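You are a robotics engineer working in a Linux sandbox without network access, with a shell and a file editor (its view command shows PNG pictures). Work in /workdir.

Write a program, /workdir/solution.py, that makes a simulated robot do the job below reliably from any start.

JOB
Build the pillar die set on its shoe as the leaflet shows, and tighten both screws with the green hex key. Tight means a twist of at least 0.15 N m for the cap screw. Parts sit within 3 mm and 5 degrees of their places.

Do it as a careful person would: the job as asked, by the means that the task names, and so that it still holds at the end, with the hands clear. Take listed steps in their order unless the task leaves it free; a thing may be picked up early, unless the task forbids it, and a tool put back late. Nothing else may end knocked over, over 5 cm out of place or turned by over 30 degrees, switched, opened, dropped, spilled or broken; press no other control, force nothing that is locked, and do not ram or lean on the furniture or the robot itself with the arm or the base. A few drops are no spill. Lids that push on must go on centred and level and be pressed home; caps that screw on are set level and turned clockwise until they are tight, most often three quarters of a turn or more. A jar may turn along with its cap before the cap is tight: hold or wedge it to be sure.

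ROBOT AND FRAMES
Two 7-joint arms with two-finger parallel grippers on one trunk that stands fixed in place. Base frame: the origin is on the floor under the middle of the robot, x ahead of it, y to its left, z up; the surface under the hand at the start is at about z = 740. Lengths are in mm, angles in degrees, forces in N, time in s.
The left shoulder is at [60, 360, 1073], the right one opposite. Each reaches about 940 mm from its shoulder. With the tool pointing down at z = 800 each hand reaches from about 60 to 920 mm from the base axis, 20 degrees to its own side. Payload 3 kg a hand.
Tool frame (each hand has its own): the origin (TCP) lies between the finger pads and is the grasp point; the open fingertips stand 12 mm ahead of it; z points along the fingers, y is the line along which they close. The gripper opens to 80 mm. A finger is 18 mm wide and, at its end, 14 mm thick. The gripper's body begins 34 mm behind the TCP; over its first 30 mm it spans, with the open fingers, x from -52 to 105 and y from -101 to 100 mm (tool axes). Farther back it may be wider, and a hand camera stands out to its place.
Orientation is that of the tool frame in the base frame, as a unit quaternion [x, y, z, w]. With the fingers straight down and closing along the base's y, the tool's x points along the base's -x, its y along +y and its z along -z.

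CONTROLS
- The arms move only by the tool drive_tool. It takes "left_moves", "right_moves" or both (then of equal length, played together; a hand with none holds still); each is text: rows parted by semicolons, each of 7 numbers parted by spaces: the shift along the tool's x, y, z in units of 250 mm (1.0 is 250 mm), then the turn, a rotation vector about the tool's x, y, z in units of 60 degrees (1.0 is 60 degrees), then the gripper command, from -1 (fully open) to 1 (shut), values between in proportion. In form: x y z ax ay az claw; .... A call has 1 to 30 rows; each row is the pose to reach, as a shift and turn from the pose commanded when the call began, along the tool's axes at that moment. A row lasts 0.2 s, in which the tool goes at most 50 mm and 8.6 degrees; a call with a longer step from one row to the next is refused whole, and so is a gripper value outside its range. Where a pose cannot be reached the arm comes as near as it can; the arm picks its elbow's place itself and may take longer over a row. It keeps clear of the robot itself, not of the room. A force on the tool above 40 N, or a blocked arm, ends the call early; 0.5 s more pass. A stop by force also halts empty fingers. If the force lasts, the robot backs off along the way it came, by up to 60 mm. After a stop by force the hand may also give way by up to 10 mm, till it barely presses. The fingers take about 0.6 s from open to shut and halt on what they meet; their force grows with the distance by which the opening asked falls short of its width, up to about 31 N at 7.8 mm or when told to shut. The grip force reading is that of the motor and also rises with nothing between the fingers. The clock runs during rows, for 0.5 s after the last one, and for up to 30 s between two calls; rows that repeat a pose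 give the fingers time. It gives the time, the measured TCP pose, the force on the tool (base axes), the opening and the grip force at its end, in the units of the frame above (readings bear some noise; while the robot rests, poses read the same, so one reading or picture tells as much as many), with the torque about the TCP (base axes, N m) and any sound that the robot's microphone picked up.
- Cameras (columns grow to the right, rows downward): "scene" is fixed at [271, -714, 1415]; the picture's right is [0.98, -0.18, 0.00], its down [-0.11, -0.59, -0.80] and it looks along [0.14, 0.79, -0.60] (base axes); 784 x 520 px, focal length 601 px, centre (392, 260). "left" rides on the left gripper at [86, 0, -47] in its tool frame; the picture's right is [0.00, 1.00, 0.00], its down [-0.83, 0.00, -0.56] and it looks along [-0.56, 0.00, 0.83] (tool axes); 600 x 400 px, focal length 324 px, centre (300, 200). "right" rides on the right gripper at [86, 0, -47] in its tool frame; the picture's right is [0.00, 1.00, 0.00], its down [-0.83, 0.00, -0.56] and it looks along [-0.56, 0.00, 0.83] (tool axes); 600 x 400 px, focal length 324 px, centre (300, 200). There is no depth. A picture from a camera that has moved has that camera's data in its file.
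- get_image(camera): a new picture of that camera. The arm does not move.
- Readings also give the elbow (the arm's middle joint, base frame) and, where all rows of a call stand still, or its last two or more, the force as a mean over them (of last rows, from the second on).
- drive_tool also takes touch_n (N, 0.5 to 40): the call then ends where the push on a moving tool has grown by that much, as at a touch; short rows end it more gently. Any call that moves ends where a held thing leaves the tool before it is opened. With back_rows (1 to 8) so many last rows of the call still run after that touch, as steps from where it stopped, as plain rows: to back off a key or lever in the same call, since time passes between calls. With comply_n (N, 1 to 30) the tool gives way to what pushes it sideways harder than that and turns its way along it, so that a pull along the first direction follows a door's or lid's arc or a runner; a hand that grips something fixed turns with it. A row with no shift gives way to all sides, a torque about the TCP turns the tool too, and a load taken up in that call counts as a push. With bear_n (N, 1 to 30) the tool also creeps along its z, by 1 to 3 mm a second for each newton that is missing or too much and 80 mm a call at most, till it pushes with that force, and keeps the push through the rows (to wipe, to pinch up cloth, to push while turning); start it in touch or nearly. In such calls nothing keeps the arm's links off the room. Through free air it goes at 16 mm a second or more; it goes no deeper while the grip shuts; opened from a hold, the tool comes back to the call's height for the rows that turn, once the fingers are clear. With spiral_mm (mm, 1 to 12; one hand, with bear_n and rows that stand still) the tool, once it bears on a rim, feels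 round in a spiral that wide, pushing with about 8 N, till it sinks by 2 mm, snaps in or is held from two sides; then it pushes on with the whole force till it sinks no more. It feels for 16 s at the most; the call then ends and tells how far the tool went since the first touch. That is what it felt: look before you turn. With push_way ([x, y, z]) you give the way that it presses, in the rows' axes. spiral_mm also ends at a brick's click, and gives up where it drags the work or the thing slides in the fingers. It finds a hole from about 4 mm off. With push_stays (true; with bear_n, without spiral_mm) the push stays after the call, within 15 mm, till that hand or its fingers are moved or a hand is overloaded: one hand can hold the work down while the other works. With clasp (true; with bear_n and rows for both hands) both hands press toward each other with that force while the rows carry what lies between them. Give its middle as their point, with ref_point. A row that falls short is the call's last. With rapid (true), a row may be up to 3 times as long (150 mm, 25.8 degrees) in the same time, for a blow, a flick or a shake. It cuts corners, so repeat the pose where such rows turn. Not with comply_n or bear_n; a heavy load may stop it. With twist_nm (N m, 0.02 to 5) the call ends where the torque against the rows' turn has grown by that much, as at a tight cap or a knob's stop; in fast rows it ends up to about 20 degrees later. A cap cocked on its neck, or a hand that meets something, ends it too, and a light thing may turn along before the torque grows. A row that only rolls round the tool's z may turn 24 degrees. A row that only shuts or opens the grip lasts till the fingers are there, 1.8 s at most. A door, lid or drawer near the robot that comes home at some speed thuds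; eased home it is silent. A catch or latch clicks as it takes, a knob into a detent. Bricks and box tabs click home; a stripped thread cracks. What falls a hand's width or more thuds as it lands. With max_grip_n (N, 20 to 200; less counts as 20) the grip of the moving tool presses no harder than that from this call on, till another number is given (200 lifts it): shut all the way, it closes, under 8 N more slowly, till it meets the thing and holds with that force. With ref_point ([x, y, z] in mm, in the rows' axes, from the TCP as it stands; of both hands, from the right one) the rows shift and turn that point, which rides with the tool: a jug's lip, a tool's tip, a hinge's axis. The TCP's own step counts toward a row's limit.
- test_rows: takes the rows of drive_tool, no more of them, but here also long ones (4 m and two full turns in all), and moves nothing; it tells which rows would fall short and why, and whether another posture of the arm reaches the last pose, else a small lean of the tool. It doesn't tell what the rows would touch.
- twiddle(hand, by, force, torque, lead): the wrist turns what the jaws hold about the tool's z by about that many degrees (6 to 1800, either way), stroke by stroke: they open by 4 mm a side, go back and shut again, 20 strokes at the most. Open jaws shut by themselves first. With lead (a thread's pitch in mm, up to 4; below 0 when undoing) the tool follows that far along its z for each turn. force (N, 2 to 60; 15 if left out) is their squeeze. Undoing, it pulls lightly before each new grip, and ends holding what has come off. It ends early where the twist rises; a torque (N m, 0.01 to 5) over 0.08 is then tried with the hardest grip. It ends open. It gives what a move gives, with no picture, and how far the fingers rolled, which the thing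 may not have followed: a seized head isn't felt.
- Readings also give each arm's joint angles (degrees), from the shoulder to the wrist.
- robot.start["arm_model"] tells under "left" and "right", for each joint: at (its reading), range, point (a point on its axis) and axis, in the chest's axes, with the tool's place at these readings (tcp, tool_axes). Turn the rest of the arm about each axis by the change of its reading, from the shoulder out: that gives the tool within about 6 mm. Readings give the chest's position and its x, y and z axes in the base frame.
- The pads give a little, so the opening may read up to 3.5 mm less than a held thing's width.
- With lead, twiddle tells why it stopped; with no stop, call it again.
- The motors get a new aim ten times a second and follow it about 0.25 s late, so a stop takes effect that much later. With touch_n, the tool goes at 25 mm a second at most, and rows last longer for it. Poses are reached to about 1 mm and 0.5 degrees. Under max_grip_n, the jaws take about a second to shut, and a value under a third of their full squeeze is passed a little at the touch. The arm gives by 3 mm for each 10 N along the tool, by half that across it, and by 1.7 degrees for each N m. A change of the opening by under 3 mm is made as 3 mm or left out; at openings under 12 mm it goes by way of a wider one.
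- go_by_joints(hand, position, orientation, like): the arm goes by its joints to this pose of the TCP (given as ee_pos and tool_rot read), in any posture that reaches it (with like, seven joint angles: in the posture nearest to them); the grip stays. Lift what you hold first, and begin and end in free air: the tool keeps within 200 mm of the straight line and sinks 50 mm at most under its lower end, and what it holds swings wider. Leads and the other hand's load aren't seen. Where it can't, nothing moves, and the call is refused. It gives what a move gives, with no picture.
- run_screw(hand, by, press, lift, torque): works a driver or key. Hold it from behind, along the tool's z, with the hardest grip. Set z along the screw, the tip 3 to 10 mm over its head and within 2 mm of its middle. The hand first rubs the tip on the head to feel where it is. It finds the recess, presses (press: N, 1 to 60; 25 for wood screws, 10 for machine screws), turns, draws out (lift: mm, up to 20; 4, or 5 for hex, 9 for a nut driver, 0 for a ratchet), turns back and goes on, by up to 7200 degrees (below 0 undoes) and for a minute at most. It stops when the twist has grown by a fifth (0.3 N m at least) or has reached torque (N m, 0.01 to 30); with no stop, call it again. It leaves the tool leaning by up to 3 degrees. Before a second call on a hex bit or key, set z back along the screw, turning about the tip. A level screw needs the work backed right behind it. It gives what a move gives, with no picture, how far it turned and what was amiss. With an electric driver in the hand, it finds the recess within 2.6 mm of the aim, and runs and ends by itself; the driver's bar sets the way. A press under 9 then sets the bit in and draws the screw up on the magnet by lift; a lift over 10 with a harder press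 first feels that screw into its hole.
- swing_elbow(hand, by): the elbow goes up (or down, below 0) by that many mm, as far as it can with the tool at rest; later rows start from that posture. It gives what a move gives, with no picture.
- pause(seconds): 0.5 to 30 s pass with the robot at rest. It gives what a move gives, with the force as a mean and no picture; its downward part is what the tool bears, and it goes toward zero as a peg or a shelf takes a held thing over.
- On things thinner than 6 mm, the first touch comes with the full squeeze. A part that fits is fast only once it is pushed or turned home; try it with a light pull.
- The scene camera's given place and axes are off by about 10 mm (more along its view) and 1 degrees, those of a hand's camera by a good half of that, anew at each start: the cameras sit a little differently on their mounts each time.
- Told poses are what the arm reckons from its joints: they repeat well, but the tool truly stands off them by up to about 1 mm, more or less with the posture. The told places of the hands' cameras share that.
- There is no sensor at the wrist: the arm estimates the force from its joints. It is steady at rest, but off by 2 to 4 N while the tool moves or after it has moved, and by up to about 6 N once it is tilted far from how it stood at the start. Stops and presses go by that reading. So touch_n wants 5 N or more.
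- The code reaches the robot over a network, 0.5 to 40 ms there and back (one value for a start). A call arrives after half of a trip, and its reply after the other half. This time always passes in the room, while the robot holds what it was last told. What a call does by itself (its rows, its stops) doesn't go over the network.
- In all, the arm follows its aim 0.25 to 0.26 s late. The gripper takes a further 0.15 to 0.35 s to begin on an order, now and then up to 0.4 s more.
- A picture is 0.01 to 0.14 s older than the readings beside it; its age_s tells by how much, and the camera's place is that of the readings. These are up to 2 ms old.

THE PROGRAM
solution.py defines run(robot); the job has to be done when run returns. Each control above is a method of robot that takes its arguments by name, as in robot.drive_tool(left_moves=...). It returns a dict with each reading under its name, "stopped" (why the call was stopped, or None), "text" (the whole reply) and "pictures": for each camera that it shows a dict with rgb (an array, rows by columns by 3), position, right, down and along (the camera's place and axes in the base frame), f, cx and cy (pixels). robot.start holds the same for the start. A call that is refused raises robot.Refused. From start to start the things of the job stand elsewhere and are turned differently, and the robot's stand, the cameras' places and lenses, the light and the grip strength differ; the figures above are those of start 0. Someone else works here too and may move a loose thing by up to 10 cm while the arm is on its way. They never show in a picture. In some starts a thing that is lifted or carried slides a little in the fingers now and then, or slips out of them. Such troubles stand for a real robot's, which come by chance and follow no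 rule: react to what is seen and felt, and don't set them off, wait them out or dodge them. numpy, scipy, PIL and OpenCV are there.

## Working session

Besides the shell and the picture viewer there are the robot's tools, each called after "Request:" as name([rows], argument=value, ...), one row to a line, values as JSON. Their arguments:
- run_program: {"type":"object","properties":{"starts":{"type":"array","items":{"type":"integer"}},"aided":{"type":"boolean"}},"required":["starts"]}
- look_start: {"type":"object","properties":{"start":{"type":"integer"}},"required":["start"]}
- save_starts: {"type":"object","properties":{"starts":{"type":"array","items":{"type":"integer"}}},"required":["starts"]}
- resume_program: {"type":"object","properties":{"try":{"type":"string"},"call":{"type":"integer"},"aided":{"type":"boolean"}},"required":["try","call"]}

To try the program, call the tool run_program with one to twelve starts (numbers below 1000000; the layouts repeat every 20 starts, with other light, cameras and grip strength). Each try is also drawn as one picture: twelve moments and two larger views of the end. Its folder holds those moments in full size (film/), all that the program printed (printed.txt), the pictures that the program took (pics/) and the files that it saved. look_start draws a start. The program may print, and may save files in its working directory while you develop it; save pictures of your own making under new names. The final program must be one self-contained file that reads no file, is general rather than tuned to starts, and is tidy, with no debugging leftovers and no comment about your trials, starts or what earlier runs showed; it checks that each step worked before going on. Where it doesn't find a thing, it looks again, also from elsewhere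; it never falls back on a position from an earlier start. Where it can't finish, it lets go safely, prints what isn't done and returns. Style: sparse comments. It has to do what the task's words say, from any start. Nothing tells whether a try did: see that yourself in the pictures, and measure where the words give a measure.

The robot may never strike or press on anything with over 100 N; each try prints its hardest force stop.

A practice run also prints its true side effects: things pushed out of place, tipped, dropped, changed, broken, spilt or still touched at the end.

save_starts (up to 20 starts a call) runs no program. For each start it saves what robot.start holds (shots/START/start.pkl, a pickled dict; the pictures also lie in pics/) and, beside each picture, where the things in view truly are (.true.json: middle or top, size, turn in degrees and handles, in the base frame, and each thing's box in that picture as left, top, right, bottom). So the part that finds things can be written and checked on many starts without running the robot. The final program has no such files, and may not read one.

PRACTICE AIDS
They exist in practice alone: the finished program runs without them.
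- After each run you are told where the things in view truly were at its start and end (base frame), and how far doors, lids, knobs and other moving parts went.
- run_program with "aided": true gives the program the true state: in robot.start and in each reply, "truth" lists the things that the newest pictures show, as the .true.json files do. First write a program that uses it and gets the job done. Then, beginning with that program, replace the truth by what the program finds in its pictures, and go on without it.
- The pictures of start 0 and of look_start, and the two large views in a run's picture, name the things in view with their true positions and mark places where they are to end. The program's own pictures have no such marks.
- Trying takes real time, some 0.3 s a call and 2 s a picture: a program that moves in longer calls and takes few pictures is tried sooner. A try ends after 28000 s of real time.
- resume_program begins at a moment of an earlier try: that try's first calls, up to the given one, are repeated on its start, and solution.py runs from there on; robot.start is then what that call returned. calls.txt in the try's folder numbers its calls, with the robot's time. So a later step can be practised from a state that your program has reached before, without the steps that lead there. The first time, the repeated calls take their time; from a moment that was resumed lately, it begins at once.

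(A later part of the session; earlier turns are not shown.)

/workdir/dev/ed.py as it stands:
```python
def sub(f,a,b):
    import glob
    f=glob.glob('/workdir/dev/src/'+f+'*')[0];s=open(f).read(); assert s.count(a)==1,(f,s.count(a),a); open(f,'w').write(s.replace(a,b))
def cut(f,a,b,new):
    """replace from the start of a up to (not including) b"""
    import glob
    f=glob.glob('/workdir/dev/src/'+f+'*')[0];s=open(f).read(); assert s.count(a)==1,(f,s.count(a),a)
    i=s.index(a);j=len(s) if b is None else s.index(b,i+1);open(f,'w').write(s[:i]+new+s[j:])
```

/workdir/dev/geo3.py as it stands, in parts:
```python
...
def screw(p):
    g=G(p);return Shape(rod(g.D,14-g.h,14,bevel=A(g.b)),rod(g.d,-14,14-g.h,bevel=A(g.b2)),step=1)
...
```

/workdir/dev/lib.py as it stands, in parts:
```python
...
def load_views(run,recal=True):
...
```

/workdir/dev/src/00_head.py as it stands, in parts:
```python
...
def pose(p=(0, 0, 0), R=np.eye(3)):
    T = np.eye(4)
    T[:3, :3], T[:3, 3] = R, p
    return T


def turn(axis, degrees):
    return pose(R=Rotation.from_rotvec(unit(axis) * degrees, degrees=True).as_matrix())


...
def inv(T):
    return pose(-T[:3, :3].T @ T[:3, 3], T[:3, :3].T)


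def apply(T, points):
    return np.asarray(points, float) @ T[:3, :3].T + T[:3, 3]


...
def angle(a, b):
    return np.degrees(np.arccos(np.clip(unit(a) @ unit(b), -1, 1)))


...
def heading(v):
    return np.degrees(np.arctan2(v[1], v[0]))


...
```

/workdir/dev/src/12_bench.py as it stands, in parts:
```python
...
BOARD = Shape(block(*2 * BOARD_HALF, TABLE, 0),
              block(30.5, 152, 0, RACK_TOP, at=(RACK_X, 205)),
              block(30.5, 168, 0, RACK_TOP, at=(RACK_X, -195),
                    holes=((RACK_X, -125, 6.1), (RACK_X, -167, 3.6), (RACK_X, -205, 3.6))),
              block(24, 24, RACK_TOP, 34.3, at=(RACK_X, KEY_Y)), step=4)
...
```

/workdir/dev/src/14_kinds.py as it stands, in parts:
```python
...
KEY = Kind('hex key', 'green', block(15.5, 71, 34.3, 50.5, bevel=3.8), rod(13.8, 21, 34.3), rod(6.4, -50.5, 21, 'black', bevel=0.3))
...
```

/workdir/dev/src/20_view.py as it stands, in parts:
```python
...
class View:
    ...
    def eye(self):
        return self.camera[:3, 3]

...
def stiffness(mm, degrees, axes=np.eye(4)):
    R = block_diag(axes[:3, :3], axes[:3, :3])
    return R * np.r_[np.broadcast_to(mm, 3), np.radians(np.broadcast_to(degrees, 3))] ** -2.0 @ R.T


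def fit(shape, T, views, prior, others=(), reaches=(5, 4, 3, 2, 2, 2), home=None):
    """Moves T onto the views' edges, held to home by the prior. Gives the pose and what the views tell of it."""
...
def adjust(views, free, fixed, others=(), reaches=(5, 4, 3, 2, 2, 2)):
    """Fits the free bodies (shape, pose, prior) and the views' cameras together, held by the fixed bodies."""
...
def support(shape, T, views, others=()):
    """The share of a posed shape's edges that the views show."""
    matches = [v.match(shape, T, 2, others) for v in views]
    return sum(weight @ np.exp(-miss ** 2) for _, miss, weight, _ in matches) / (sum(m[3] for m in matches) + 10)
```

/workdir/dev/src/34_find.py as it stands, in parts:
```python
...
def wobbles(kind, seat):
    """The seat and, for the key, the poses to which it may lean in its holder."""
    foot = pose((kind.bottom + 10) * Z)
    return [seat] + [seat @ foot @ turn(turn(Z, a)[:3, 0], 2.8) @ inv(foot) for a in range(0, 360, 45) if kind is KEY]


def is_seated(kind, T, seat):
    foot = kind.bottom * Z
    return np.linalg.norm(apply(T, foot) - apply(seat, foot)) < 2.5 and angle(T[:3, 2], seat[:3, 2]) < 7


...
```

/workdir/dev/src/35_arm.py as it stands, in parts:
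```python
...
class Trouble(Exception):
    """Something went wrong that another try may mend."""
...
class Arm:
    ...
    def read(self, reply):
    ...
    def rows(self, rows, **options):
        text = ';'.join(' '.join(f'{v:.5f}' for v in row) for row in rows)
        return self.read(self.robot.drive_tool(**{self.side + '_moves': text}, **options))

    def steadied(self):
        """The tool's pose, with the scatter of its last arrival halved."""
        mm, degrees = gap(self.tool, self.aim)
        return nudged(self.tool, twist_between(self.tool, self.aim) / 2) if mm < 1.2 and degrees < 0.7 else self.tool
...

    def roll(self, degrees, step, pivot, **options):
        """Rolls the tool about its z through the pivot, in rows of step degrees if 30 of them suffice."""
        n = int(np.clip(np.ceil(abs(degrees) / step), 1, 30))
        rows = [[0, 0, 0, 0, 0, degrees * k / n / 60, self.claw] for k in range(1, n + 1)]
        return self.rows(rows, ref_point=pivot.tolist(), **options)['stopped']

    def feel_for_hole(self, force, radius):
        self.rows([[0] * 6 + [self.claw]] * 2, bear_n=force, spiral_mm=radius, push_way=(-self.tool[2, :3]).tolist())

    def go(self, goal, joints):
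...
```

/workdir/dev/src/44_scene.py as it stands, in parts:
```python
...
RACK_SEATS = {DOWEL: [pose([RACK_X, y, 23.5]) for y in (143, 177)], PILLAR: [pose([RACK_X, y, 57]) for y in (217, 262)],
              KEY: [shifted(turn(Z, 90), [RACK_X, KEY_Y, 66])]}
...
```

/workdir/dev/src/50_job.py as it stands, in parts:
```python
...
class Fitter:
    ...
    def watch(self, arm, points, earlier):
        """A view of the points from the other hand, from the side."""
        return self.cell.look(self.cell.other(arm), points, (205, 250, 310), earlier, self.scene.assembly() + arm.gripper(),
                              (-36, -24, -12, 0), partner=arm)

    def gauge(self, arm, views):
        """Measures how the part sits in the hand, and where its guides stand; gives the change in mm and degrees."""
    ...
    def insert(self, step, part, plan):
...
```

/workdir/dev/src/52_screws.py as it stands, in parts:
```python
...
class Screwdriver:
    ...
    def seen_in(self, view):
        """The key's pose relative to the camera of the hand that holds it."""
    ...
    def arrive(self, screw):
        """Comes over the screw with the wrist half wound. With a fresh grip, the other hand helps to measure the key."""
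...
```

```bash
cd /workdir/dev; cat src/52_screws*; cat hooks.py; cat build.py
```

```text
# ---------------------------------------------------------------- the screws

PITCH, ENGAGED = 1.25, 2.3
SOCKET_PLAY, WRIST_FROM, WRIST_TO = 6, -201, 107
KEY_GRIP = Grip(shifted(ACROSS, 42 * Z), 15.5, 0)


class Screwdriver:
    """Works the hex key: stroke by stroke, lifting it out of the screw's head to turn the wrist back."""

    def __init__(self, fitter):
        self.fitter, self.cell, self.scene = fitter, fitter.cell, fitter.scene
        self.key = self.scene.key
        self.plan = self.arm = self.bias = None

    @property
    def tip(self):
        return apply(self.key.in_hand, KEY.bottom * Z)

    def key_is_home(self):
        return self.key.pose is not None and np.less(misfit(KEY, self.key.pose, RACK_SEATS[KEY][0]), (6, 22)).all()

    def put_back(self):
        """Stands the key in its holder, from the hand or from wherever it has got to."""
        if self.arm and self.arm.load:
            try:
                self.fitter.insert(HOLDER, self.key, self.plan)
            except Trouble as trouble:
                note('TROUBLE', trouble)  # dev
                self.fitter.recover()
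        self.scene.loose_ones(KEY)
        if not self.key_is_home():
            self.fitter.build(HOLDER)

    def take(self, wary):
        places = np.array([shifted(turn(Z, yaw), [*SHOE_AT, 180]) for yaw in range(0, 360, 30)])
        plan = plan_move(self.cell, self.scene.relief(self.key), alike(KEY, self.key.pose), [KEY_GRIP], places, np.zeros(len(places)), 20)
        if plan is None:
            raise Lost('there is no room to take the hex key')
        note('PLAN key', show(plan))  # dev
        self.arm, self.plan, self.bias = plan.arm, Plan(0, plan.arm, KEY_GRIP, place=plan.pick), None
        self.fitter.take(self.key, plan, wary)

    def above(self, screw, height, yaw):
        T = turn(Z, yaw) @ DOWN
        return shifted(T, apply(screw.pose, SCREW.top * Z) + height * Z - apply(T, self.tip))

    def seen_in(self, view):
        """The key's pose relative to the camera of the hand that holds it."""
        prior = stiffness([2.5, 0.8, 2.5], [1, 4, 1], self.arm.tool)
        T = fit(KEY.shape, self.arm.tool @ self.key.in_hand, [view], prior, reaches=(8, 6, 4, 3, 2, 2))[0]
        note('   key', round(support(KEY.shape, T, [view]), 2), apply(inv(self.arm.tool) @ T, KEY.bottom * Z), view.index)  # dev
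        if support(KEY.shape, T, [view]) < 0.38 or angle(T[:3, 2], -self.arm.tool[:3, 2]) > 4:
            raise Trouble('the hex key has slid in the fingers')
        return inv(view.camera) @ T

    def arrive(self, screw):
        """Comes over the screw with the wrist half wound. With a fresh grip, the other hand helps to measure the key."""
        arm, cell = self.arm, self.cell
        options = [(*cell.posture(arm, self.above(screw, 30, yaw), moving=0.2), yaw) for yaw in range(-180, 180, 15)]
        joints, _, yaw = min(options, key=lambda o: o[1] if o[0] is None else o[1] + ((o[0][6] + 60) / 25) ** 2)
        cell.travel(arm, self.above(screw, 30, yaw), joints)
        if self.bias is None:
            own = arm.view()
            alone = self.seen_in(own)
            self.fitter.gauge(arm, [own] + self.fitter.watch(arm, apply(screw.pose, np.outer([10, 14, 45, 55, 70], Z)), [own]))
            self.bias = inv(own.camera @ alone) @ arm.tool @ self.key.in_hand
            note('   bias', self.bias[:3, 3], apply(self.bias, KEY.bottom * Z) - KEY.bottom * Z)  # dev
            cell.park(cell.other(arm))

    def over_thread(self, step):
        """Takes the screw to stand over its hole in the blue plate, and no lower than it can."""
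        z = step.part.pose[2, 3] - min(self.proud(step) + 0.3, 0)
        step.part.pose = way_in(self.scene, replace(step, guide=TOP_PLATE), z)

    def wind_back(self, step):
        """Unwinds the wrist to suit the socket's heading, with a view before and after. Gives how far the arm misjudges the tip's place."""
        arm, key = self.arm, self.key
        before = arm.view([(KEY.shape, arm.tool @ key.in_hand)])
        room = arm.joints[6] - WRIST_FROM + 3
        arm.roll((room + heading(arm.tool[:3, 0]) - step.socket) % 60 - room, 23, self.tip)
        after = arm.view()
        key.in_hand = arm.lens @ self.seen_in(after) @ self.bias
        after.screens.append((KEY.shape, arm.tool @ key.in_hand))
        self.over_thread(step)
        self.scene.refit([before, after], sinking=step.part)
        return apply(after.camera @ inv(arm.lens), self.tip) - apply(arm.tool, self.tip)

    def depth(self, screw):
        return apply(screw.pose, SCREW.top * Z)[2] - apply(self.arm.tool, self.tip)[2]

    def enter(self, screw, error, feel):
        """Tries the tip in the screw's head, turned a little further each time; tells whether it went in."""
        arm, yaw = self.arm, heading(-self.arm.tool[:3, 0])
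        for twist in (0, 20, 40):
            if twist:
                arm.shift(3 * Z, 3)
            arm.move(shifted(self.above(screw, 2.5, yaw - twist), -error), 10)
            arm.move(shifted(self.above(screw, -4, yaw - twist), -error), 1.2, touch_n=7)
            self.say('down %d' % twist, screw)  # dev
            if self.depth(screw) < -1.5:
                screw.pose = shifted(screw.pose, -self.depth(screw) * Z)
            if self.depth(screw) < ENGAGED and feel and twist == 40:
                arm.feel_for_hole(8, 2)
                self.say('felt', screw)  # dev
            if self.depth(screw) >= ENGAGED:
                return True
        return False

    def stroke(self, screw, proud, to_the_end):
        """Turns as far as the wrist goes, slowly where the head nears the plate; tells whether the screw came tight."""
        arm, start = self.arm, self.arm.joints[6]
        free = np.clip((proud - 0.8) * 360 / PITCH, 0, WRIST_TO - start)
        stopped = free > 30 and arm.roll(free, 23, self.tip, bear_n=6, twist_nm=0.5)
        self.say('fast', screw)  # dev
        if to_the_end and not stopped and WRIST_TO - arm.joints[6] > 30:
            stopped = arm.roll(min(WRIST_TO - arm.joints[6], 246), 8.4, self.tip, bear_n=7, twist_nm=0.35)
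            self.say('slow', screw)  # dev
        screw.pose = shifted(screw.pose, -Z * PITCH * (arm.joints[6] - start) / 360)
        if not stopped:
            return False
        arm.roll(-6, 3, self.tip)
        stopped = arm.roll(min(30, WRIST_TO + 6 - arm.joints[6]), 2, self.tip, bear_n=7, twist_nm=0.35)
        self.say('proof', screw)  # dev
        arm.roll(-4, 2, self.tip)
        return bool(stopped) and self.depth(screw) >= ENGAGED

    def say(self, what, screw):  # dev
        arm = self.arm  # dev
        note('   S', what, 'tip', apply(arm.tool, self.tip), 'depth', round(self.depth(screw), 2), 'F', arm.force, 'M', arm.torque, 'yaw', round(heading(arm.tool[:3, 0]), 1), 'q7', arm.joints[6], 'w', arm.width, [l for l in arm.said.splitlines() if not l.startswith(('left', 'right', 'chest', 't:'))])  # dev

    def proud(self, step):
        plate, = self.scene.guides(step)
        return step.part.pose[2, 3] - plate.pose[2, 3] + 11.8

    def drive(self, step, leave):
        """Runs the screw in until it stands leave mm proud; with 0, until it is tight."""
        screw, misses, held_fast = step.part, 0, False
        if step.tight or leave and self.proud(step) < leave:
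            return
        self.arrive(screw)
        for _ in range(16):
            error = self.wind_back(step)
            note('SCREW', step, screw.pose[:3, 3], 'proud', round(self.proud(step), 2), 'error', error, [(p.pose[:3, 3], round(heading(p.pose[:3, 0]), 1)) for p in self.scene.parts if p.kind in (TOP_PLATE, SHANK_PLATE)])  # dev
            step.tight = held_fast and self.proud(step) < 1
            if step.tight or leave and self.proud(step) < leave:
                return
            entered = self.enter(screw, error, misses > 1)
            held_fast = entered and self.stroke(screw, self.proud(step), not leave)
            step.socket = heading(self.arm.tool[:3, 0]) + (SOCKET_PLAY if entered else 10)
            self.arm.shift(7 * Z, 3)
            self.arm.shift(27 * Z, 27)
            misses = 0 if entered else misses + 1
            if misses > 3:
                break
        raise Trouble(f'the {step} does not tighten')

    def tighten(self, one, other):
        """Starts one screw so that the plate can't swing, then tightens the other, then the first."""
        for attempt in range(7):
            try:
                self.put_back()
                self.take(attempt < 2)
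                for step, leave in ((one, 3.3), (other, 0), (one, 0)):
                    self.drive(step, leave)
                break
            except Trouble as trouble:
                note('TROUBLE', trouble)  # dev
                with contextlib.suppress(Trouble):
                    if self.arm:
                        self.arm.shift(30 * Z, 10)
        self.put_back()
import pickle as _pickle, time as _time, traceback as _tb, base64 as _b64, zlib as _zlib
np.set_printoptions(precision=2, suppress=True, linewidth=300, legacy='1.25')
_LOG = None
_VIEWS = []
_T0 = _time.time()
_CALLS = [0]
def note(*a):
    global _LOG
    if OFFLINE:
        if VERBOSE: print(*a)
        return
    if _LOG is None: _LOG = open('log.txt', 'a', buffering=1)
    print('%6.1f c%d' % (_time.time() - _T0, _CALLS[0]), *a, file=_LOG)
def keep(view, picture):
    view.index = len(_VIEWS); _VIEWS.append(0)
    note('picture', view.index, view.arm.side)
    if not OFFLINE:
        with open('views.pkl', 'ab') as f:
            _pickle.dump(dict(index=view.index, side=view.arm.side, picture={**picture, 'rgb': cv2.imencode('.png', np.asarray(picture['rgb'], 'u1'))[1]}, told=view.told, bench=view.arm.bench, lens=view.arm.lens, gain=view.arm.gain, width=view.arm.width, screens=[T for _, T in view.screens]), f)
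def _shapes():
    return {**{k.name: k.shape for k in SITES}, 'shoe': SHOE, 'board': BOARD, 'racks': RACKS, 'nest': NEST, 'leaflet': LEAFLET}
def sketch(views, bodies):
    if OFFLINE: return
    names = {id(s): n for n, s in _shapes().items()}
    with open('sketch.pkl', 'ab') as f:
        _pickle.dump(([(v.index, v.camera) for v in views], [(names[id(s)], T) for s, T in bodies]), f)
def dump(name, obj):
    if not OFFLINE: _pickle.dump(obj, open(name, 'wb'))
def show(pl):
    if pl is None: return 'none'
    t=lambda T:'%3.0f/%4.0f'%(angle(T[:3,2],-Z)*np.sign(T[2,0]+1e-6),heading(-T[:3,0]))
    return '%4.1f %s g%.1f w%2.0f pick %.1f %s o%2.0f place %.1f %s %s t%.0f'%(pl.cost,pl.arm.side[0],pl.grip.cost,pl.grip.width,pl.pick.cost,t(pl.pick.tool),pl.pick.opening,pl.place.cost,t(pl.place.tool),pl.place.part[:3,3].round().astype(int),angle(pl.place.part[:3,2],Z))
class _Counted:
    def __init__(s, robot, start=None):
        s._r = robot; s.Refused = robot.Refused; s.start = start or robot.start
    def __getattr__(s, n):
        f = getattr(s._r, n)
        def call(**k):
            _CALLS[0] += 1
            return f(**k)
        return call
def _plain(o): return {k: v for k, v in vars(o).items() if k not in ('robot', 'linkage', 'kind', 'load', 'guide', 'part', 'cell', 'scene', 'steps', 'parts', 'leaflet', 'fitter', 'driver', 'key')}
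def checkpoint(job, label=''):
    if OFFLINE: return
    start = dict(job.cell.robot.start); start['pictures'] = {k: {**p, 'rgb': None} for k, p in start['pictures'].items()}
    P = job.scene.parts
    st = dict(start=start, calls=_CALLS[0], views=len(_VIEWS), arms=[_plain(a) for a in job.cell.arms], parts=[_plain(p) for p in P], scene=_plain(job.scene), job=_plain(job),
              leaflet=[T for _, T in job.scene.leaflet], steps=[P.index(s.part) if s.part else None for s in job.steps], tight=[s.tight for s in job.steps], socket=[s.socket for s in job.steps])
    dump('state_%04d.pkl' % _CALLS[0], st); note('CHECKPOINT', _CALLS[0], label)
def restored(robot, st):
    job = Job(_Counted(robot, st['start'])); _CALLS[0] = st['calls']; _VIEWS.extend([0] * st['views'])
    for o, d in [*zip(job.cell.arms, st['arms']), *zip(job.scene.parts, st['parts']), (job.scene, st['scene']), (job, st['job'])]: vars(o).update(d)
    for p in job.scene.parts:
        if p.last is not None and p.last.ndim == 1: p.last = pose(p.last)
    job.scene.leaflet = [(LEAFLET, T) for T in st['leaflet']]
    for s, k in zip(job.steps, st['steps']): s.part = None if k is None else job.scene.parts[k]
    for s, k in zip(job.steps, st.get('tight', ())): s.tight = k
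    for s, k in zip(job.steps, st.get('socket', ())): s.socket = k
    job.scene.update()
    return job
OFFLINE = False
VERBOSE = False
RESUME = None
UPTO = 99
def started(robot):
    return restored(robot, _pickle.loads(_zlib.decompress(_b64.b64decode(RESUME)))) if RESUME else Job(_Counted(robot))
import glob,sys,os,re,base64,zlib
d=os.path.dirname(os.path.abspath(__file__))
files=sorted(glob.glob(d+'/src/*.py'))
src='\n\n\n'.join(open(f).read().strip('\n') for f in files)+'\n'
if len(sys.argv)>1 and sys.argv[1]=='final':
    src=''.join(l for l in src.splitlines(True) if not l.rstrip().endswith('# dev')).replace('  # final','')
    src=re.sub(r'\n\n\n(    def )',r'\n\n\1',src)
    src=re.sub(r'except (Trouble) as trouble:',r'except \1:',src)
else:
    src=''.join(l for l in src.splitlines(True) if not l.rstrip().endswith('# final'))
    src+='\n\n'+open(d+'/hooks.py').read()
    for extra in sys.argv[1:]:
        if extra.endswith('.pkl'): src+='\nRESUME = %r\n'%base64.b64encode(zlib.compress(open(extra,'rb').read())).decode()
        elif '=' in extra: src+='\n'+extra+'\n'
        else: src+='\n\n'+open(extra).read()
compile(src,'solution.py','exec')
open(d+'/../solution.py','w').write(src)
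print(src.count('\n'),'lines')
```

```bash
cd /workdir/dev; cat ed.py lg.sh; grep -h "confirm hex key" ../runs/01[678]*/log.txt | cut -c1-170; echo; grep -H "gauged" ../runs/01[78]*/log.txt | python3 -c "
import sys,re
import numpy as np
for l in sys.stdin:
    m=re.findall(r'\[([^\]]*)\]',l)
    v=np.array(m[1].split(),float)
    if np.linalg.norm(v[3:])>12 or np.linalg.norm(v[:3])>5: print(l[8:150].rstrip())
"
```

```text
def sub(f,a,b):
    import glob
    f=glob.glob('/workdir/dev/src/'+f+'*')[0];s=open(f).read(); assert s.count(a)==1,(f,s.count(a),a); open(f,'w').write(s.replace(a,b))
def cut(f,a,b,new):
    """replace from the start of a up to (not including) b"""
    import glob
    f=glob.glob('/workdir/dev/src/'+f+'*')[0];s=open(f).read(); assert s.count(a)==1,(f,s.count(a),a)
    i=s.index(a);j=len(s) if b is None else s.index(b,i+1);open(f,'w').write(s[:i]+new+s[j:])
#!/bin/bash
# lg.sh run [pattern]
grep -vE ' (left|right) t |picture|travel|adjust cams|racked|calibrated| board | leaflet ' /workdir/runs/$1/log.txt | sed -E 's/array//g; s/ +/ /g; s/\[ /[/g; s/ \]/]/g' | grep -E "${2:-.}" | cut -c1-${3:-230}
1360.5 c852 confirm hex key 0.74 [ 102.29 -262.39   66.18] lean [0.01 1.06] yaw 90.6 profile [(66, 0.74), (67, 0.67), (69, 0.54), (75, 0.34), (80, 0.32)]
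4496.4 c809 confirm hex key 0.38 [ 103.62 -263.03   67.23] lean [1.47 1.2 ] yaw 89.6 profile [(67, 0.38), (68, 0.3), (70, 0.24), (74, 0.16), (79, 0.15)]
4510.3 c816 confirm hex key 0.27 [ 102.57 -263.28   67.12] lean [0.42 0.56] yaw 88.9 profile [(67, 0.27), (68, 0.23), (71, 0.23), (75, 0.22), (78, 0.16)]
4431.6 c892 confirm hex key 0.72 [ 102.48 -261.97   66.31] lean [-0.05 -0.39] yaw 89.8 profile [(66, 0.72), (66, 0.71), (69, 0.42), (75, 0.31), (79, 0.32)]
4233.3 c854 confirm hex key 0.63 [ 102.27 -262.42   66.4 ] lean [-0.27  1.65] yaw 90.5 profile [(66, 0.63), (67, 0.63), (72, 0.36), (75, 0.3), (79, 0.34)]
4173.7 c869 confirm hex key 0.4 [ 100.87 -262.1    67.35] lean [-0.6  -1.28] yaw 90.4 profile [(67, 0.4), (67, 0.4), (69, 0.27), (74, 0.17), (77, 0.15)]
4188.2 c876 confirm hex key 0.3 [ 101.58 -263.63   67.  ] lean [-0.57 -0.12] yaw 91.4 profile [(67, 0.3), (68, 0.28), (70, 0.22), (75, 0.16), (78, 0.16)]
4331.6 c877 confirm hex key 0.45 [ 101.62 -261.55   67.2 ] lean [-0.64 -0.51] yaw 89.8 profile [(67, 0.45), (68, 0.41), (70, 0.35), (78, 0.21), (81, 0.28)]
4345.2 c884 confirm hex key 0.31 [ 101.33 -262.12   67.11] lean [-1.18 -1.34] yaw 87.9 profile [(67, 0.31), (68, 0.27), (70, 0.22), (77, 0.15), (81, 0.18)]
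3008.2 c778 confirm hex key 0.3 [ 101.27 -262.36   81.04] lean [ 2.43 -0.9 ] yaw 90.1 profile [(66, 0.3), (68, 0.28), (71, 0.19), (74, 0.15), (78, 0.18)]
3029.5 c786 confirm hex key 0.23 [ 102.31 -263.39   66.01] lean [-0.71 -0.04] yaw 88.2 profile [(66, 0.23), (68, 0.25), (71, 0.2), (75, 0.13), (78, 0.14)]
3305.1 c879 confirm hex key 0.37 [ 101.83 -262.32   67.11] lean [-0.74 -1.99] yaw 91.9 profile [(67, 0.35), (67, 0.37), (69, 0.28), (74, 0.2), (78, 0.19)]
3325.8 c886 confirm hex key 0.3 [ 101.8  -262.67   66.76] lean [-0.75  0.73] yaw 89.9 profile [(67, 0.3), (68, 0.25), (70, 0.23), (74, 0.19), (77, 0.18)]
3634.2 c979 confirm hex key 0.64 [ 102.  -262.    66.4] lean [-0.25  0.4 ] yaw 90.5 profile [(66, 0.64), (67, 0.63), (69, 0.47), (75, 0.3), (79, 0.3)]
4927.1 c1174 confirm hex key 0.6 [ 103.35 -262.93   66.39] lean [1.42 0.4 ] yaw 90.2 profile [(66, 0.6), (67, 0.56), (69, 0.33), (76, 0.24), (78, 0.28)]
3972.6 c743 confirm hex key 0.71 [ 101.6  -261.63   66.36] lean [-0.04  0.14] yaw 90.5 profile [(66, 0.71), (66, 0.7), (71, 0.34), (75, 0.34), (77, 0.31)]
2622.0 c856 confirm hex key 0.73 [ 102.13 -262.63   66.15] lean [-0.28  1.44] yaw 91.3 profile [(66, 0.73), (66, 0.69), (67, 0.52), (67, 0.55), (67, 0.54)]
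2186.5 c750 confirm hex key 0.5 [ 101.97 -264.42   66.92] lean [ 0.28 -2.61] yaw 90.5 profile [(67, 0.47), (67, 0.24), (68, 0.4), (68, 0.39), (68, 0.39)]
3544.8 c1068 confirm hex key 0.46 [ 103.16 -264.46   66.7 ] lean [ 1.13 -2.71] yaw 90.9 profile [(67, 0.33), (67, 0.36), (67, 0.31), (67, 0.29), (66, 0.24)]

017_start64/log.txt:2289.9 c546    gauged [0.59] [ 4.46  0.63 -2.34 -0.03  3.12  0.4 ] [0.0] [76]
017_start72/log.txt:2393.8 c620    gauged [0.45] [-1.09  1.08 -2.62 -0.05 23.42 -0.44] [-0.0] [84]
017_start74/log.txt:1795.9 c352    gauged [0.62, 0.52] [ 2.51  0.29 11.23 -0.83  3.46  0.  ] [0.0, 0.61] [107, 248]
017_start78/log.txt:1977.3 c425    gauged [0.1, 0.36] [ 5.15  4.76  2.27  2.94 24.86 -0.1 ] [-0.01, -0.71] [90, 245]
017_start78/log.txt:2016.8 c430    gauged [0.39, 0.68] [-4.56 -4.08  5.21 -2.34  0.2   1.68] [-0.0, -0.74] [96, 254]
018_start82/log.txt: 645.4 c288    gauged [0.63, 0.7] [-0.2   0.28  8.2   0.07  0.98  0.  ] [-0.01, 0.71] [104, 241]
018_start83/log.txt:1094.2 c615    gauged [0.41, 0.68] [ 0.18 -0.   11.17 -0.12 -4.89 -0.03] [-0.0, -0.88] [106, 245]
018_start83/log.txt:1125.7 c622    gauged [0.6, 0.46] [-4.54 -0.32 -4.14  1.26  1.15  0.49] [-0.0, -0.88] [106, 245]
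018_start83/log.txt:1215.8 c630    gauged [0.54, 0.63] [ 5.28  1.07 -0.45 -1.68 -0.49 -0.66] [0.0, -0.88] [102, 248]
018_start86/log.txt:1291.7 c514    gauged [0.58] [ 4.54 -0.12 -3.88 -0.02  3.99  0.53] [-0.0] [95]
018_start88/log.txt:1585.4 c535    gauged [0.34, 0.55] [ -5.47  -1.14  -6.83  -0.04 -34.    -0.  ] [-0.0, 0.91] [109, 243]
018_start97/log.txt:1115.0 c454    gauged [0.55, 0.73] [-1.71 -0.52  5.59  0.67  0.65 -0.08] [-0.01, -0.71] [100, 247]
```

```bash
cd /workdir/dev; cat dbgfind.py lib.py st.py; cat /tmp/b.py; cat plan3.py
```

```text
from plan3 import *
def setup(run,label,kind,idx,k=0):
    job=load_state(run,states(run)[label]);sc=job.scene;p=[p for p in sc.parts if p.kind is kind and not p.fitted][k];sc.forget(p)
    allv=load_views(run);vs=[v for v in allv if v.index in idx]
    for v in vs: v.arm.gain=[a for a in job.cell.arms if a.side==v.arm.side][0].gain
    return job,sc,p,vs
def explain(sc,p,vs,middle,reach=(180,180)):
    s=sc.search(vs,p);kind=p.kind
    for seed in s.seeds(kind,middle,reach)[:8]:
        views=s.best_views(seed)
        G=s.guesses(kind,seed,views) if views else []
        rough=sorted((s.refine(kind,T,views[:4]) for T in G),key=first,reverse=True)
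        print('seed',seed,[v.index for v in views],len(G),[(round(m,2),T[:3,3].round(),round(angle(T[:3,2],Z))) for m,T in rough[:3]])
    return s
import glob,os,pickle,json,sys,time
_d=os.path.dirname(os.path.abspath(__file__))
for _f in sorted(glob.glob(_d+'/src/*.py'))+[_d+'/hooks.py']: exec(compile(open(_f).read(),_f,'exec'))
OFFLINE=True
def tool_of(r,h): return pose(r[h+'_ee_pos'],Rotation.from_quat(r[h+'_tool_rot']).as_matrix())
def draw(view,things,scale=2,crop=None,others=(),rot=True):
    im=cv2.resize(view.rgb.astype('u1'),None,fx=scale,fy=scale,interpolation=cv2.INTER_CUBIC)
    for sh,T in things:
        P,uv,n,l,k=view.trace(sh,T,others)
        for u,kk in zip(uv,k):
            cv2.circle(im,tuple(np.round(((u+0.5)*scale-0.5)*16).astype(int)),10,[(0,255,0),(255,0,255),(255,255,0)][kk],-1,cv2.LINE_AA,4)
    if crop is not None:
        c,r=crop;c=(np.array(c)*scale).astype(int);r=int(r*scale)
        im=cv2.copyMakeBorder(im,r,r,r,r,cv2.BORDER_CONSTANT);c=np.clip(c,0,np.array(im.shape[1::-1])-2*r)
        im=im[c[1]:c[1]+2*r,c[0]:c[0]+2*r]
    return np.ascontiguousarray(im[::-1,::-1]) if rot else im
def sheet(ims,cols,out='/tmp/m.png'):
    h=max(i.shape[0] for i in ims);w=max(i.shape[1] for i in ims)
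    W=np.zeros((h*((len(ims)+cols-1)//cols),w*cols,3),'u1')
    for k,i in enumerate(ims): W[k//cols*h:k//cols*h+i.shape[0],k%cols*w:k%cols*w+i.shape[1]]=i
    cv2.imwrite(out,W[...,::-1])
def label(im,t,y=14):
    cv2.putText(im,t,(3,y),0,.45,(0,0,0),3);cv2.putText(im,t,(3,y),0,.45,(255,255,255),1);return im
np.set_printoptions(precision=2,suppress=True,linewidth=200)
class FakeArm:
    pass
def load_views(run,recal=True):
    d=_d+'/../runs/'+run;out=[];cal=pickle.load(open(d+'/cal.pkl','rb')) if recal and os.path.exists(d+'/cal.pkl') else None
    arms={}
    with open(d+'/views.pkl','rb') as f:
        while True:
            try: r=pickle.load(f)
            except EOFError: break
            pic=dict(r['picture']);pic['rgb']=cv2.imdecode(pic['rgb'],1)
            lens,bench=cal[r['side']][:2] if cal else (r['lens'],r['bench'])
            tool=inv(bench)@r['told']
            scr=[(FINGER,tool@F) for F in finger_poses(r['width'])]
            ch=inv(bench)@r['bench']
            scr+=[(s,ch@T) for s,T in zip((HAND,FINGER,FINGER),(r['screens'][-3:] if len(r['screens'])>3 else []) if len(r['screens'])<7 else r['screens'][2:5])]
            v=View(pic,tool@lens,scr);a=arms.setdefault(r['side'],FakeArm());a.side=r['side'];a.lens=lens;a.bench=bench;a.gain=r['gain']
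            v.arm=a;v.told=r['told'];v.index=r['index'];v.tool=tool;out.append(v)
    return out
def truth_of(layout):
    T={}
    for f in glob.glob(_d+f'/../shots/{layout%20}/pics/*.true.json'):
        for t in json.load(open(f))['things']: T[(t['name'],tuple(t['centre']))]=t
    o=np.array(max((t for t in T.values() if t['name']=='guide pillar'),key=lambda t:t['centre'][1])['centre'])-[102,262,57]
    return [(t['name'],np.array(t['centre'])-o,t['tilt'],t['yaw']) for t in T.values()]
from lib import *
class FR:
    class Refused(Exception): pass
    def __init__(s,start): s.start=start
def load_state(run,call):
    st=pickle.load(open(f'../runs/{run}/state_{call:04d}.pkl','rb'))
    return restored(FR(st['start']),st)
import sys; sys.path.insert(0,'/workdir/dev')
from plan3 import *
for run in ('018_start81','018_start91','018_start82','018_start90','018_start97','018_start86'):
    job=load_state(run,states(run)['blue top plate']);st=job.steps[11];p=[p for p in job.scene.parts if p.kind is TOP_PLATE][0]
    chain(job,st,p,run+str(p.pose[:3,3].round()))
from st import *
import re
def states(run):
    out={}
    for l in open(f'../runs/{run}/log.txt'):
        m=re.search(r'CHECKPOINT (\d+) (.*)',l)
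        if m: out[m[2].strip()]=int(m[1])
    return out
def chain(job,st,p,tag,n=5):
    sc=job.scene;lines=[];t0=time.time()
    for k in range(n):
        res=plan_step(sc,st,[p])
        if res is None:
            push=plan_push(sc,p)
            if not push: lines.append('NONE');break
            lines.append('PUSH %s'%push[2].round());p.pose=shifted(p.pose,push[2]);p.pose=p.kind.tidy(Search([],[],sc.relief(p)).levelled(p.kind,p.pose,60));sc.update();continue
        _,pl,final=res
        lines.append(('fit' if final else 'SET')+show(pl))
        if final: break
        p.pose=p.kind.tidy(Search([],[],sc.relief(p)).levelled(p.kind,pl.place.part,60));sc.update()
    ok=lines[-1].startswith('fit')
    print('OK ' if ok else 'BAD',tag,len(lines),'%.0fs'%(time.time()-t0),[l[:7] for l in lines] if ok and not os.environ.get('V') else '\n      '.join(['']+lines),flush=True)
    return ok
if __name__=='__main__':
    run=sys.argv[1];S=states(run);rng=np.random.default_rng(int(os.environ.get('SEED',0)))
    for k in map(int,sys.argv[2:]):
        name=str(leaflet_steps()[k])
        for ri in range(len(leaflet_steps()[k].kind.rests)):
          for rep in range(int(os.environ.get('REP',1))):
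            job=load_state(run,S[name]);sc=job.scene;st=job.steps[k]
            p=[p for p in sc.parts if p.kind is st.kind and not p.fitted][0];rel=sc.relief(p);rest=st.kind.rests[ri]
            while True:
                T=shifted(turn(Z,rng.uniform(0,360))@grounded(st.kind,rest),[rng.uniform(-200,150),rng.uniform(-340,340),0])
                pts=apply(T,st.kind.skin);h=rel.at(pts,2);g=rel.at(pts,-2)
                if np.ptp(np.r_[h,g])<0.5 and h.max()<1: break
            p.pose=shifted(T,h.max()*Z);sc.update()
            chain(job,st,p,'%s rest %s at %s'%(name[:12],rest[2,:3].round(2),p.pose[:3,3].round()))
```

```bash
cd /workdir/dev; export OMP_NUM_THREADS=1; cat > /tmp/k.py <<'E'
import sys; sys.path.insert(0,'/workdir/dev')
from plan3 import *
import glob
ims=[]
for d in sorted(glob.glob('../runs/01[678]*')):
    run=os.path.basename(d);L=open(d+'/log.txt').read().splitlines()
    ks=[i for i,l in enumerate(L) if 'confirm hex key' in l]
    if not ks: continue
    allv={v.index:v for v in load_views(run)}
    for i in ks:
        idx=[int(l.split()[3]) for l in L[:i] if ' picture ' in l][-2:]
        vs=[allv[j] for j in idx]
        seat=RACK_SEATS[KEY][0];around=[(BOARD,np.eye(4))]
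        adjust(vs,[],around,[(KEY.shape,seat)],(3,2))
        foot=pose((KEY.bottom+10)*Z)
        starts=[seat]+[seat@foot@turn(turn(Z,a)[:3,0],l)@inv(foot) for l,s in ((2.5,45),(5,24),(7,18)) for a in range(0,360,s)]
        fits=[fit(KEY.shape,s,vs,stiffness([0.8,0.8,2],1.5),around,(3,3,2))[0] for s in starts]
        m,T=max(((support(KEY.shape,T,vs,around),T) for T in fits),key=first)
        print(run,idx,L[i].split('key')[1][:5],'->',round(m,2),T[:3,3],'lean',T[:2,2]*57.3,'foot',apply(T,KEY.bottom*Z),'yaw',round(heading(T[:3,0]),1),flush=True)
E
python3 /tmp/k.py
```

```text
016_start0 [158, 159]  0.74 -> 0.74 [ 102.29 -262.38   66.2 ] lean [0.01 1.01] foot [ 102.29 -263.28   15.71] yaw 90.6
017_start64 [151, 152]  0.38 -> 0.65 [ 103.94 -265.37   66.53] lean [ 2.6  -4.26] foot [ 101.65 -261.61   16.22] yaw 89.7
017_start64 [153, 154]  0.27 -> 0.74 [ 103.52 -264.95   66.38] lean [ 3.16 -5.1 ] foot [ 100.73 -260.46   16.16] yaw 89.6
017_start65 [164, 165]  0.72 -> 0.72 [ 102.61 -262.21   66.26] lean [0.   0.03] foot [ 102.61 -262.23   15.76] yaw 89.9
017_start67 [164, 165]  0.63 -> 0.63 [ 102.34 -262.69   66.31] lean [-0.28  1.73] foot [ 102.59 -264.22   15.84] yaw 90.5
017_start72 [168, 169]  0.4  -> 0.65 [ 101.38 -265.8    66.43] lean [-0.76 -4.94] foot [ 102.05 -261.45   16.13] yaw 90.7
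017_start72 [170, 171]  0.3  -> 0.73 [ 101.41 -265.65   66.35] lean [-1.21 -5.17] foot [ 102.48 -261.09   16.07] yaw 90.6
017_start73 [165, 166]  0.45 -> 0.68 [ 101.02 -265.26   66.69] lean [-1.47 -4.39] foot [ 102.31 -261.38   16.35] yaw 89.9
017_start73 [167, 168]  0.31 -> 0.71 [ 100.48 -265.62   65.7 ] lean [-0.82 -4.77] foot [ 101.2  -261.42   15.38] yaw 90.0
017_start74 [153, 154]  0.3  -> 0.5 [ 103.41 -265.32   66.02] lean [ 1.98 -4.83] foot [ 101.67 -261.06   15.73] yaw 89.4
017_start74 [155, 156]  0.23 -> 0.73 [ 103.29 -265.22   66.54] lean [ 2.63 -4.43] foot [ 100.97 -261.31   16.25] yaw 88.9
017_start74 [181, 182]  0.37 -> 0.58 [ 101.68 -264.16   66.52] lean [-0.84 -3.64] foot [ 102.42 -260.96   16.13] yaw 90.4
017_start74 [183, 184]  0.3  -> 0.72 [ 101.34 -264.3    66.32] lean [-0.73 -3.62] foot [ 101.99 -261.1    15.92] yaw 90.3
017_start74 [209, 210]  0.64 -> 0.63 [ 102.04 -262.     66.37] lean [-0.22  0.47] foot [ 102.23 -262.42   15.87] yaw 90.5
017_start74 [248, 249]  0.6  -> 0.61 [ 103.72 -262.68   66.42] lean [1.65 0.09] foot [ 102.26 -262.76   15.94] yaw 90.2
017_start78 [140, 141]  0.71 -> 0.72 [ 101.62 -261.57   66.4 ] lean [-0.12  0.22] foot [ 101.72 -261.77   15.9 ] yaw 90.5
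018_start82 [161, 162]  0.73 -> 0.74 [ 102.16 -262.71   66.18] lean [-0.33  1.4 ] foot [ 102.45 -263.94   15.7 ] yaw 91.3
018_start97 [138, 139]  0.5  -> 0.66 [ 102.41 -266.23   66.37] lean [ 0.73 -4.64] foot [ 101.76 -262.14   16.04] yaw 90.0
018_start97 [205, 206]  0.46 -> 0.67 [ 103.15 -265.86   66.55] lean [ 1.48 -5.28] foot [ 101.84 -261.2    16.28] yaw 90.9
```

```bash
cd /workdir/dev; export OMP_NUM_THREADS=1; cat > /tmp/e.py <<'E'
import sys; sys.path.insert(0,'/workdir/dev')
from ed import *
# 1 roll
cut('35','    def roll(self','    def feel_for_hole','''    def roll(self, degrees, step, pivot, **options):
        """Rolls the tool about its z through the pivot. Long rows are allowed only while the TCP hardly moves."""
        step = min(step, max(np.degrees(1.7 / max(np.hypot(*pivot[:2]), 1)), 8.4))
        n = int(max(np.ceil(abs(degrees) / step), 1))
        rows = [[0, 0, 0, 0, 0, degrees * k / n / 60, self.claw] for k in range(1, min(n, 30) + 1)]
        stopped = self.rows(rows, ref_point=pivot.tolist(), **options)['stopped']
        return stopped if stopped or n <= 30 else self.roll(degrees * (n - 30) / n, step, pivot, **options)

''')
sub('35','''        return self.read(self.robot.drive_tool(**{self.side + '_moves': text}, **options))
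''','''        try:
            return self.read(self.robot.drive_tool(**{self.side + '_moves': text}, **options))
        except self.robot.Refused as refusal:
            raise Trouble(f'a move was refused: {refusal}') from refusal
''')
# 2 bias
sub('52','''            alone = self.seen_in(own)
            self.fitter.gauge(arm, [own] + self.fitter.watch(arm, apply(screw.pose, np.outer([10, 14, 45, 55, 70], Z)), [own]))
            self.bias = inv(own.camera @ alone) @ arm.tool @ self.key.in_hand
''','''            self.fitter.gauge(arm, [own] + self.fitter.watch(arm, apply(screw.pose, np.outer([10, 14, 45, 55, 70], Z)), [own]))
            self.bias = inv(own.camera @ self.seen_in(own)) @ arm.tool @ self.key.in_hand
''')
sub('52','''            if misses > 3:
                break
''','''            if misses == 2:
                self.bias = None
                self.arrive(screw)
            elif misses > 3:
                break
''')
# 3 wobbles
sub('34','''    return [seat] + [seat @ foot @ turn(turn(Z, a)[:3, 0], 2.8) @ inv(foot) for a in range(0, 360, 45) if kind is KEY]
''','''    return [seat] + [seat @ foot @ turn(turn(Z, way)[:3, 0], lean) @ inv(foot)
                     for lean, apart in ((2.5, 45), (5, 24)) for way in range(0, 360, apart) if kind is KEY]
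''')
sub('34','''angle(T[:3, 2], seat[:3, 2]) < 7''','''angle(T[:3, 2], seat[:3, 2]) < 8''')
E
python3 /tmp/e.py; grep -h "key 0\.\|bias" ../runs/018_start{86,90,97,82}/log.txt | cut -c1-120 | head -80
```

```text
 135.9 c74 racked hex key 0.75 [ 102.03 -262.47   66.09] 0.2
1566.7 c636 sighted hex key 0.68 [-0.17  0.69 -0.02  0.1   0.19  0.51] 118
1592.9 c645    key 0.67 [ 0.73  0.23 92.05] 119
1602.6 c648    bias [ 0.01  0.21 -0.59] [ 0.03 -0.   -0.59]
1619.6 c654    key 0.69 [ 1.09  0.19 91.59] 122
1717.5 c667    key 0.7 [ 1.19 -0.02 91.59] 124
1821.0 c677    key 0.72 [ 1.97 -0.31 91.44] 126
1904.0 c687    key 0.7 [ 3.71 -0.55 91.1 ] 128
1922.3 c693    key 0.74 [ 3.24 -0.44 91.36] 130
1974.8 c708    key 0.77 [ 3.6  -0.26 90.93] 132
2042.5 c718    key 0.73 [ 4.07 -0.31 91.16] 134
2109.8 c728    key 0.71 [ 4.73 -0.54 91.01] 136
2186.6 c738    key 0.72 [ 5.49 -0.51 90.75] 138
 105.0 c59 racked hex key 0.62 [ 101.94 -262.13   65.98] 0.2
1464.9 c613 sighted hex key 0.62 [ 0.66 -0.81 -0.03 -1.26 -0.74  0.12] 116
1499.3 c623    key 0.66 [ 0.84  0.85 91.87] 117
1509.9 c626    bias [ 0.02 -0.24  0.34] [-0.01 -0.17  0.34]
1523.7 c632    key 0.68 [ 1.61  0.75 90.5 ] 120
1592.2 c647    key 0.71 [ 1.73  0.59 90.56] 122
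1691.7 c660    key 0.73 [ 2.8  -0.09 90.12] 124
1785.6 c675    key 0.73 [ 2.82  0.48 90.26] 126
1857.7 c690    key 0.68 [ 2.68  0.48 90.22] 128
1945.1 c706    key 0.75 [ 3.62 -0.02 89.95] 130
1955.3 c712    key 0.69 [ 3.65  0.03 89.96] 132
2027.7 c727    key 0.77 [ 3.58  0.18 90.09] 134
2092.4 c737    key 0.73 [ 4.59 -0.47 89.65] 136
2162.1 c747    key 0.69 [ 5.48 -0.41 89.46] 138
2227.6 c762    key 0.72 [ 5.59  0.13 89.45] 140
 101.9 c59 racked hex key 0.68 [ 101.89 -261.92   66.27] 0.6
1576.1 c656 sighted hex key 0.64 [-0.12 -0.2  -0.18 -0.48  0.57 -0.05] 125
1608.8 c666    key 0.55 [ 3.29 -0.24 92.13] 126
1618.3 c669    bias [ 0.03  1.76 -0.21] [ 0.06  2.98 -0.2 ]
1633.1 c675    key 0.78 [ 0.93 -0.26 91.11] 129
1690.0 c690    key 0.71 [ 0.7  -0.16 91.35] 131
1747.5 c705    key 0.79 [ 0.77  0.01 91.07] 133
1948.0 c721    key 0.69 [ 1.03  0.11 91.13] 135
2186.5 c750 confirm hex key 0.5 [ 101.97 -264.42   66.92] lean [ 0.28 -2.61] yaw 90.5 profile [(67, 0.47), (67, 0.24), (
2191.5 c754 sighted hex key 0.21 [ 0.65  0.21 -0.14 -0.02  0.2  -1.16] 140
2311.6 c820 racked hex key 0.69 [ 102.71 -265.15   65.28] 4.4
2315.9 c824 sighted hex key 0.62 [ 0.34  0.4   0.37  2.25 -1.25 -0.88] 162
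2340.7 c833    key 0.63 [ 2.59 -1.4  90.75] 163
2346.7 c836    bias [ 0.02  0.73 -0.09] [ 0.04  0.84 -0.09]
2356.4 c842    key 0.81 [ 1.69 -1.03 90.12] 166
2426.0 c855    key 0.64 [ 1.54 -0.6  90.41] 168
2468.6 c870    key 0.73 [ 1.8  -0.42 90.24] 170
2567.1 c886    key 0.67 [ 1.76 -0.34 90.35] 172
2579.5 c892    key 0.76 [ 1.62 -0.33 90.2 ] 174
2650.4 c905    key 0.75 [ 1.68 -0.26 90.11] 176
2714.4 c915    key 0.79 [ 1.78 -0.31 90.09] 178
2773.6 c925    key 0.79 [ 1.83 -0.3  90.1 ] 180
2830.2 c935    key 0.8 [ 1.95 -0.35 90.09] 182
2895.0 c945    key 0.8 [ 1.83 -0.39 90.03] 184
2996.9 c956    key 0.79 [ 1.83 -0.44 90.  ] 186
3059.9 c969    key 0.71 [ 1.08  0.17 90.11] 188
3075.0 c975    key 0.64 [ 1.44  0.21 90.34] 190
3143.4 c985    key 0.61 [ 1.56  0.11 90.4 ] 192
3221.6 c995    key 0.64 [ 1.55 -0.   90.17] 194
3317.2 c1006    key 0.58 [-0.22 -0.11 90.04] 196
3356.0 c1021    key 0.72 [ 1.29 -0.08 89.98] 198
3414.8 c1036    key 0.66 [ 1.29 -0.06 90.28] 200
3498.1 c1050    key 0.72 [ 0.96  0.29 90.  ] 202
3544.8 c1068 confirm hex key 0.46 [ 103.16 -264.46   66.7 ] lean [ 1.13 -2.71] yaw 90.9 profile [(67, 0.33), (67, 0.36),
 112.1 c59 racked hex key 0.58 [ 102.54 -261.83   66.79] 0.4
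1674.9 c672 sighted hex key 0.63 [-0.15 -0.2  -0.47 -1.08  0.26 -0.51] 126
1701.4 c681    key 0.67 [ 0.06 -0.65 90.83] 127
1707.7 c684    bias [ 0.05  0.59 -1.85] [-0.09  0.6  -1.85]
1720.8 c690    key 0.75 [ 0.38 -0.34 90.7 ] 130
1779.9 c705    key 0.71 [ 0.42 -0.16 90.87] 132
1850.0 c715    key 0.58 [ 0.53 -0.34 90.85] 134
1923.5 c725    key 0.59 [ 0.47 -0.08 90.88] 136
1935.2 c731    key 0.74 [ 0.42 -0.12 90.61] 138
2000.7 c744    key 0.69 [ 0.54 -0.21 90.68] 140
2058.5 c754    key 0.68 [ 0.53 -0.16 90.76] 142
2118.9 c764    key 0.7 [ 0.61 -0.09 90.68] 144
2193.7 c774    key 0.7 [ 0.66 -0.11 90.6 ] 146
2284.5 c785    key 0.69 [ 0.67 -0.22 90.52] 148
2342.7 c798    key 0.72 [-0.73 -0.13 90.35] 150
2355.0 c804    key 0.63 [-0.84  0.02 90.7 ] 152
2408.8 c814    key 0.58 [-0.27 -0.12 90.65] 154
2468.3 c824    key 0.59 [-0.12 -0.04 90.39] 156
```

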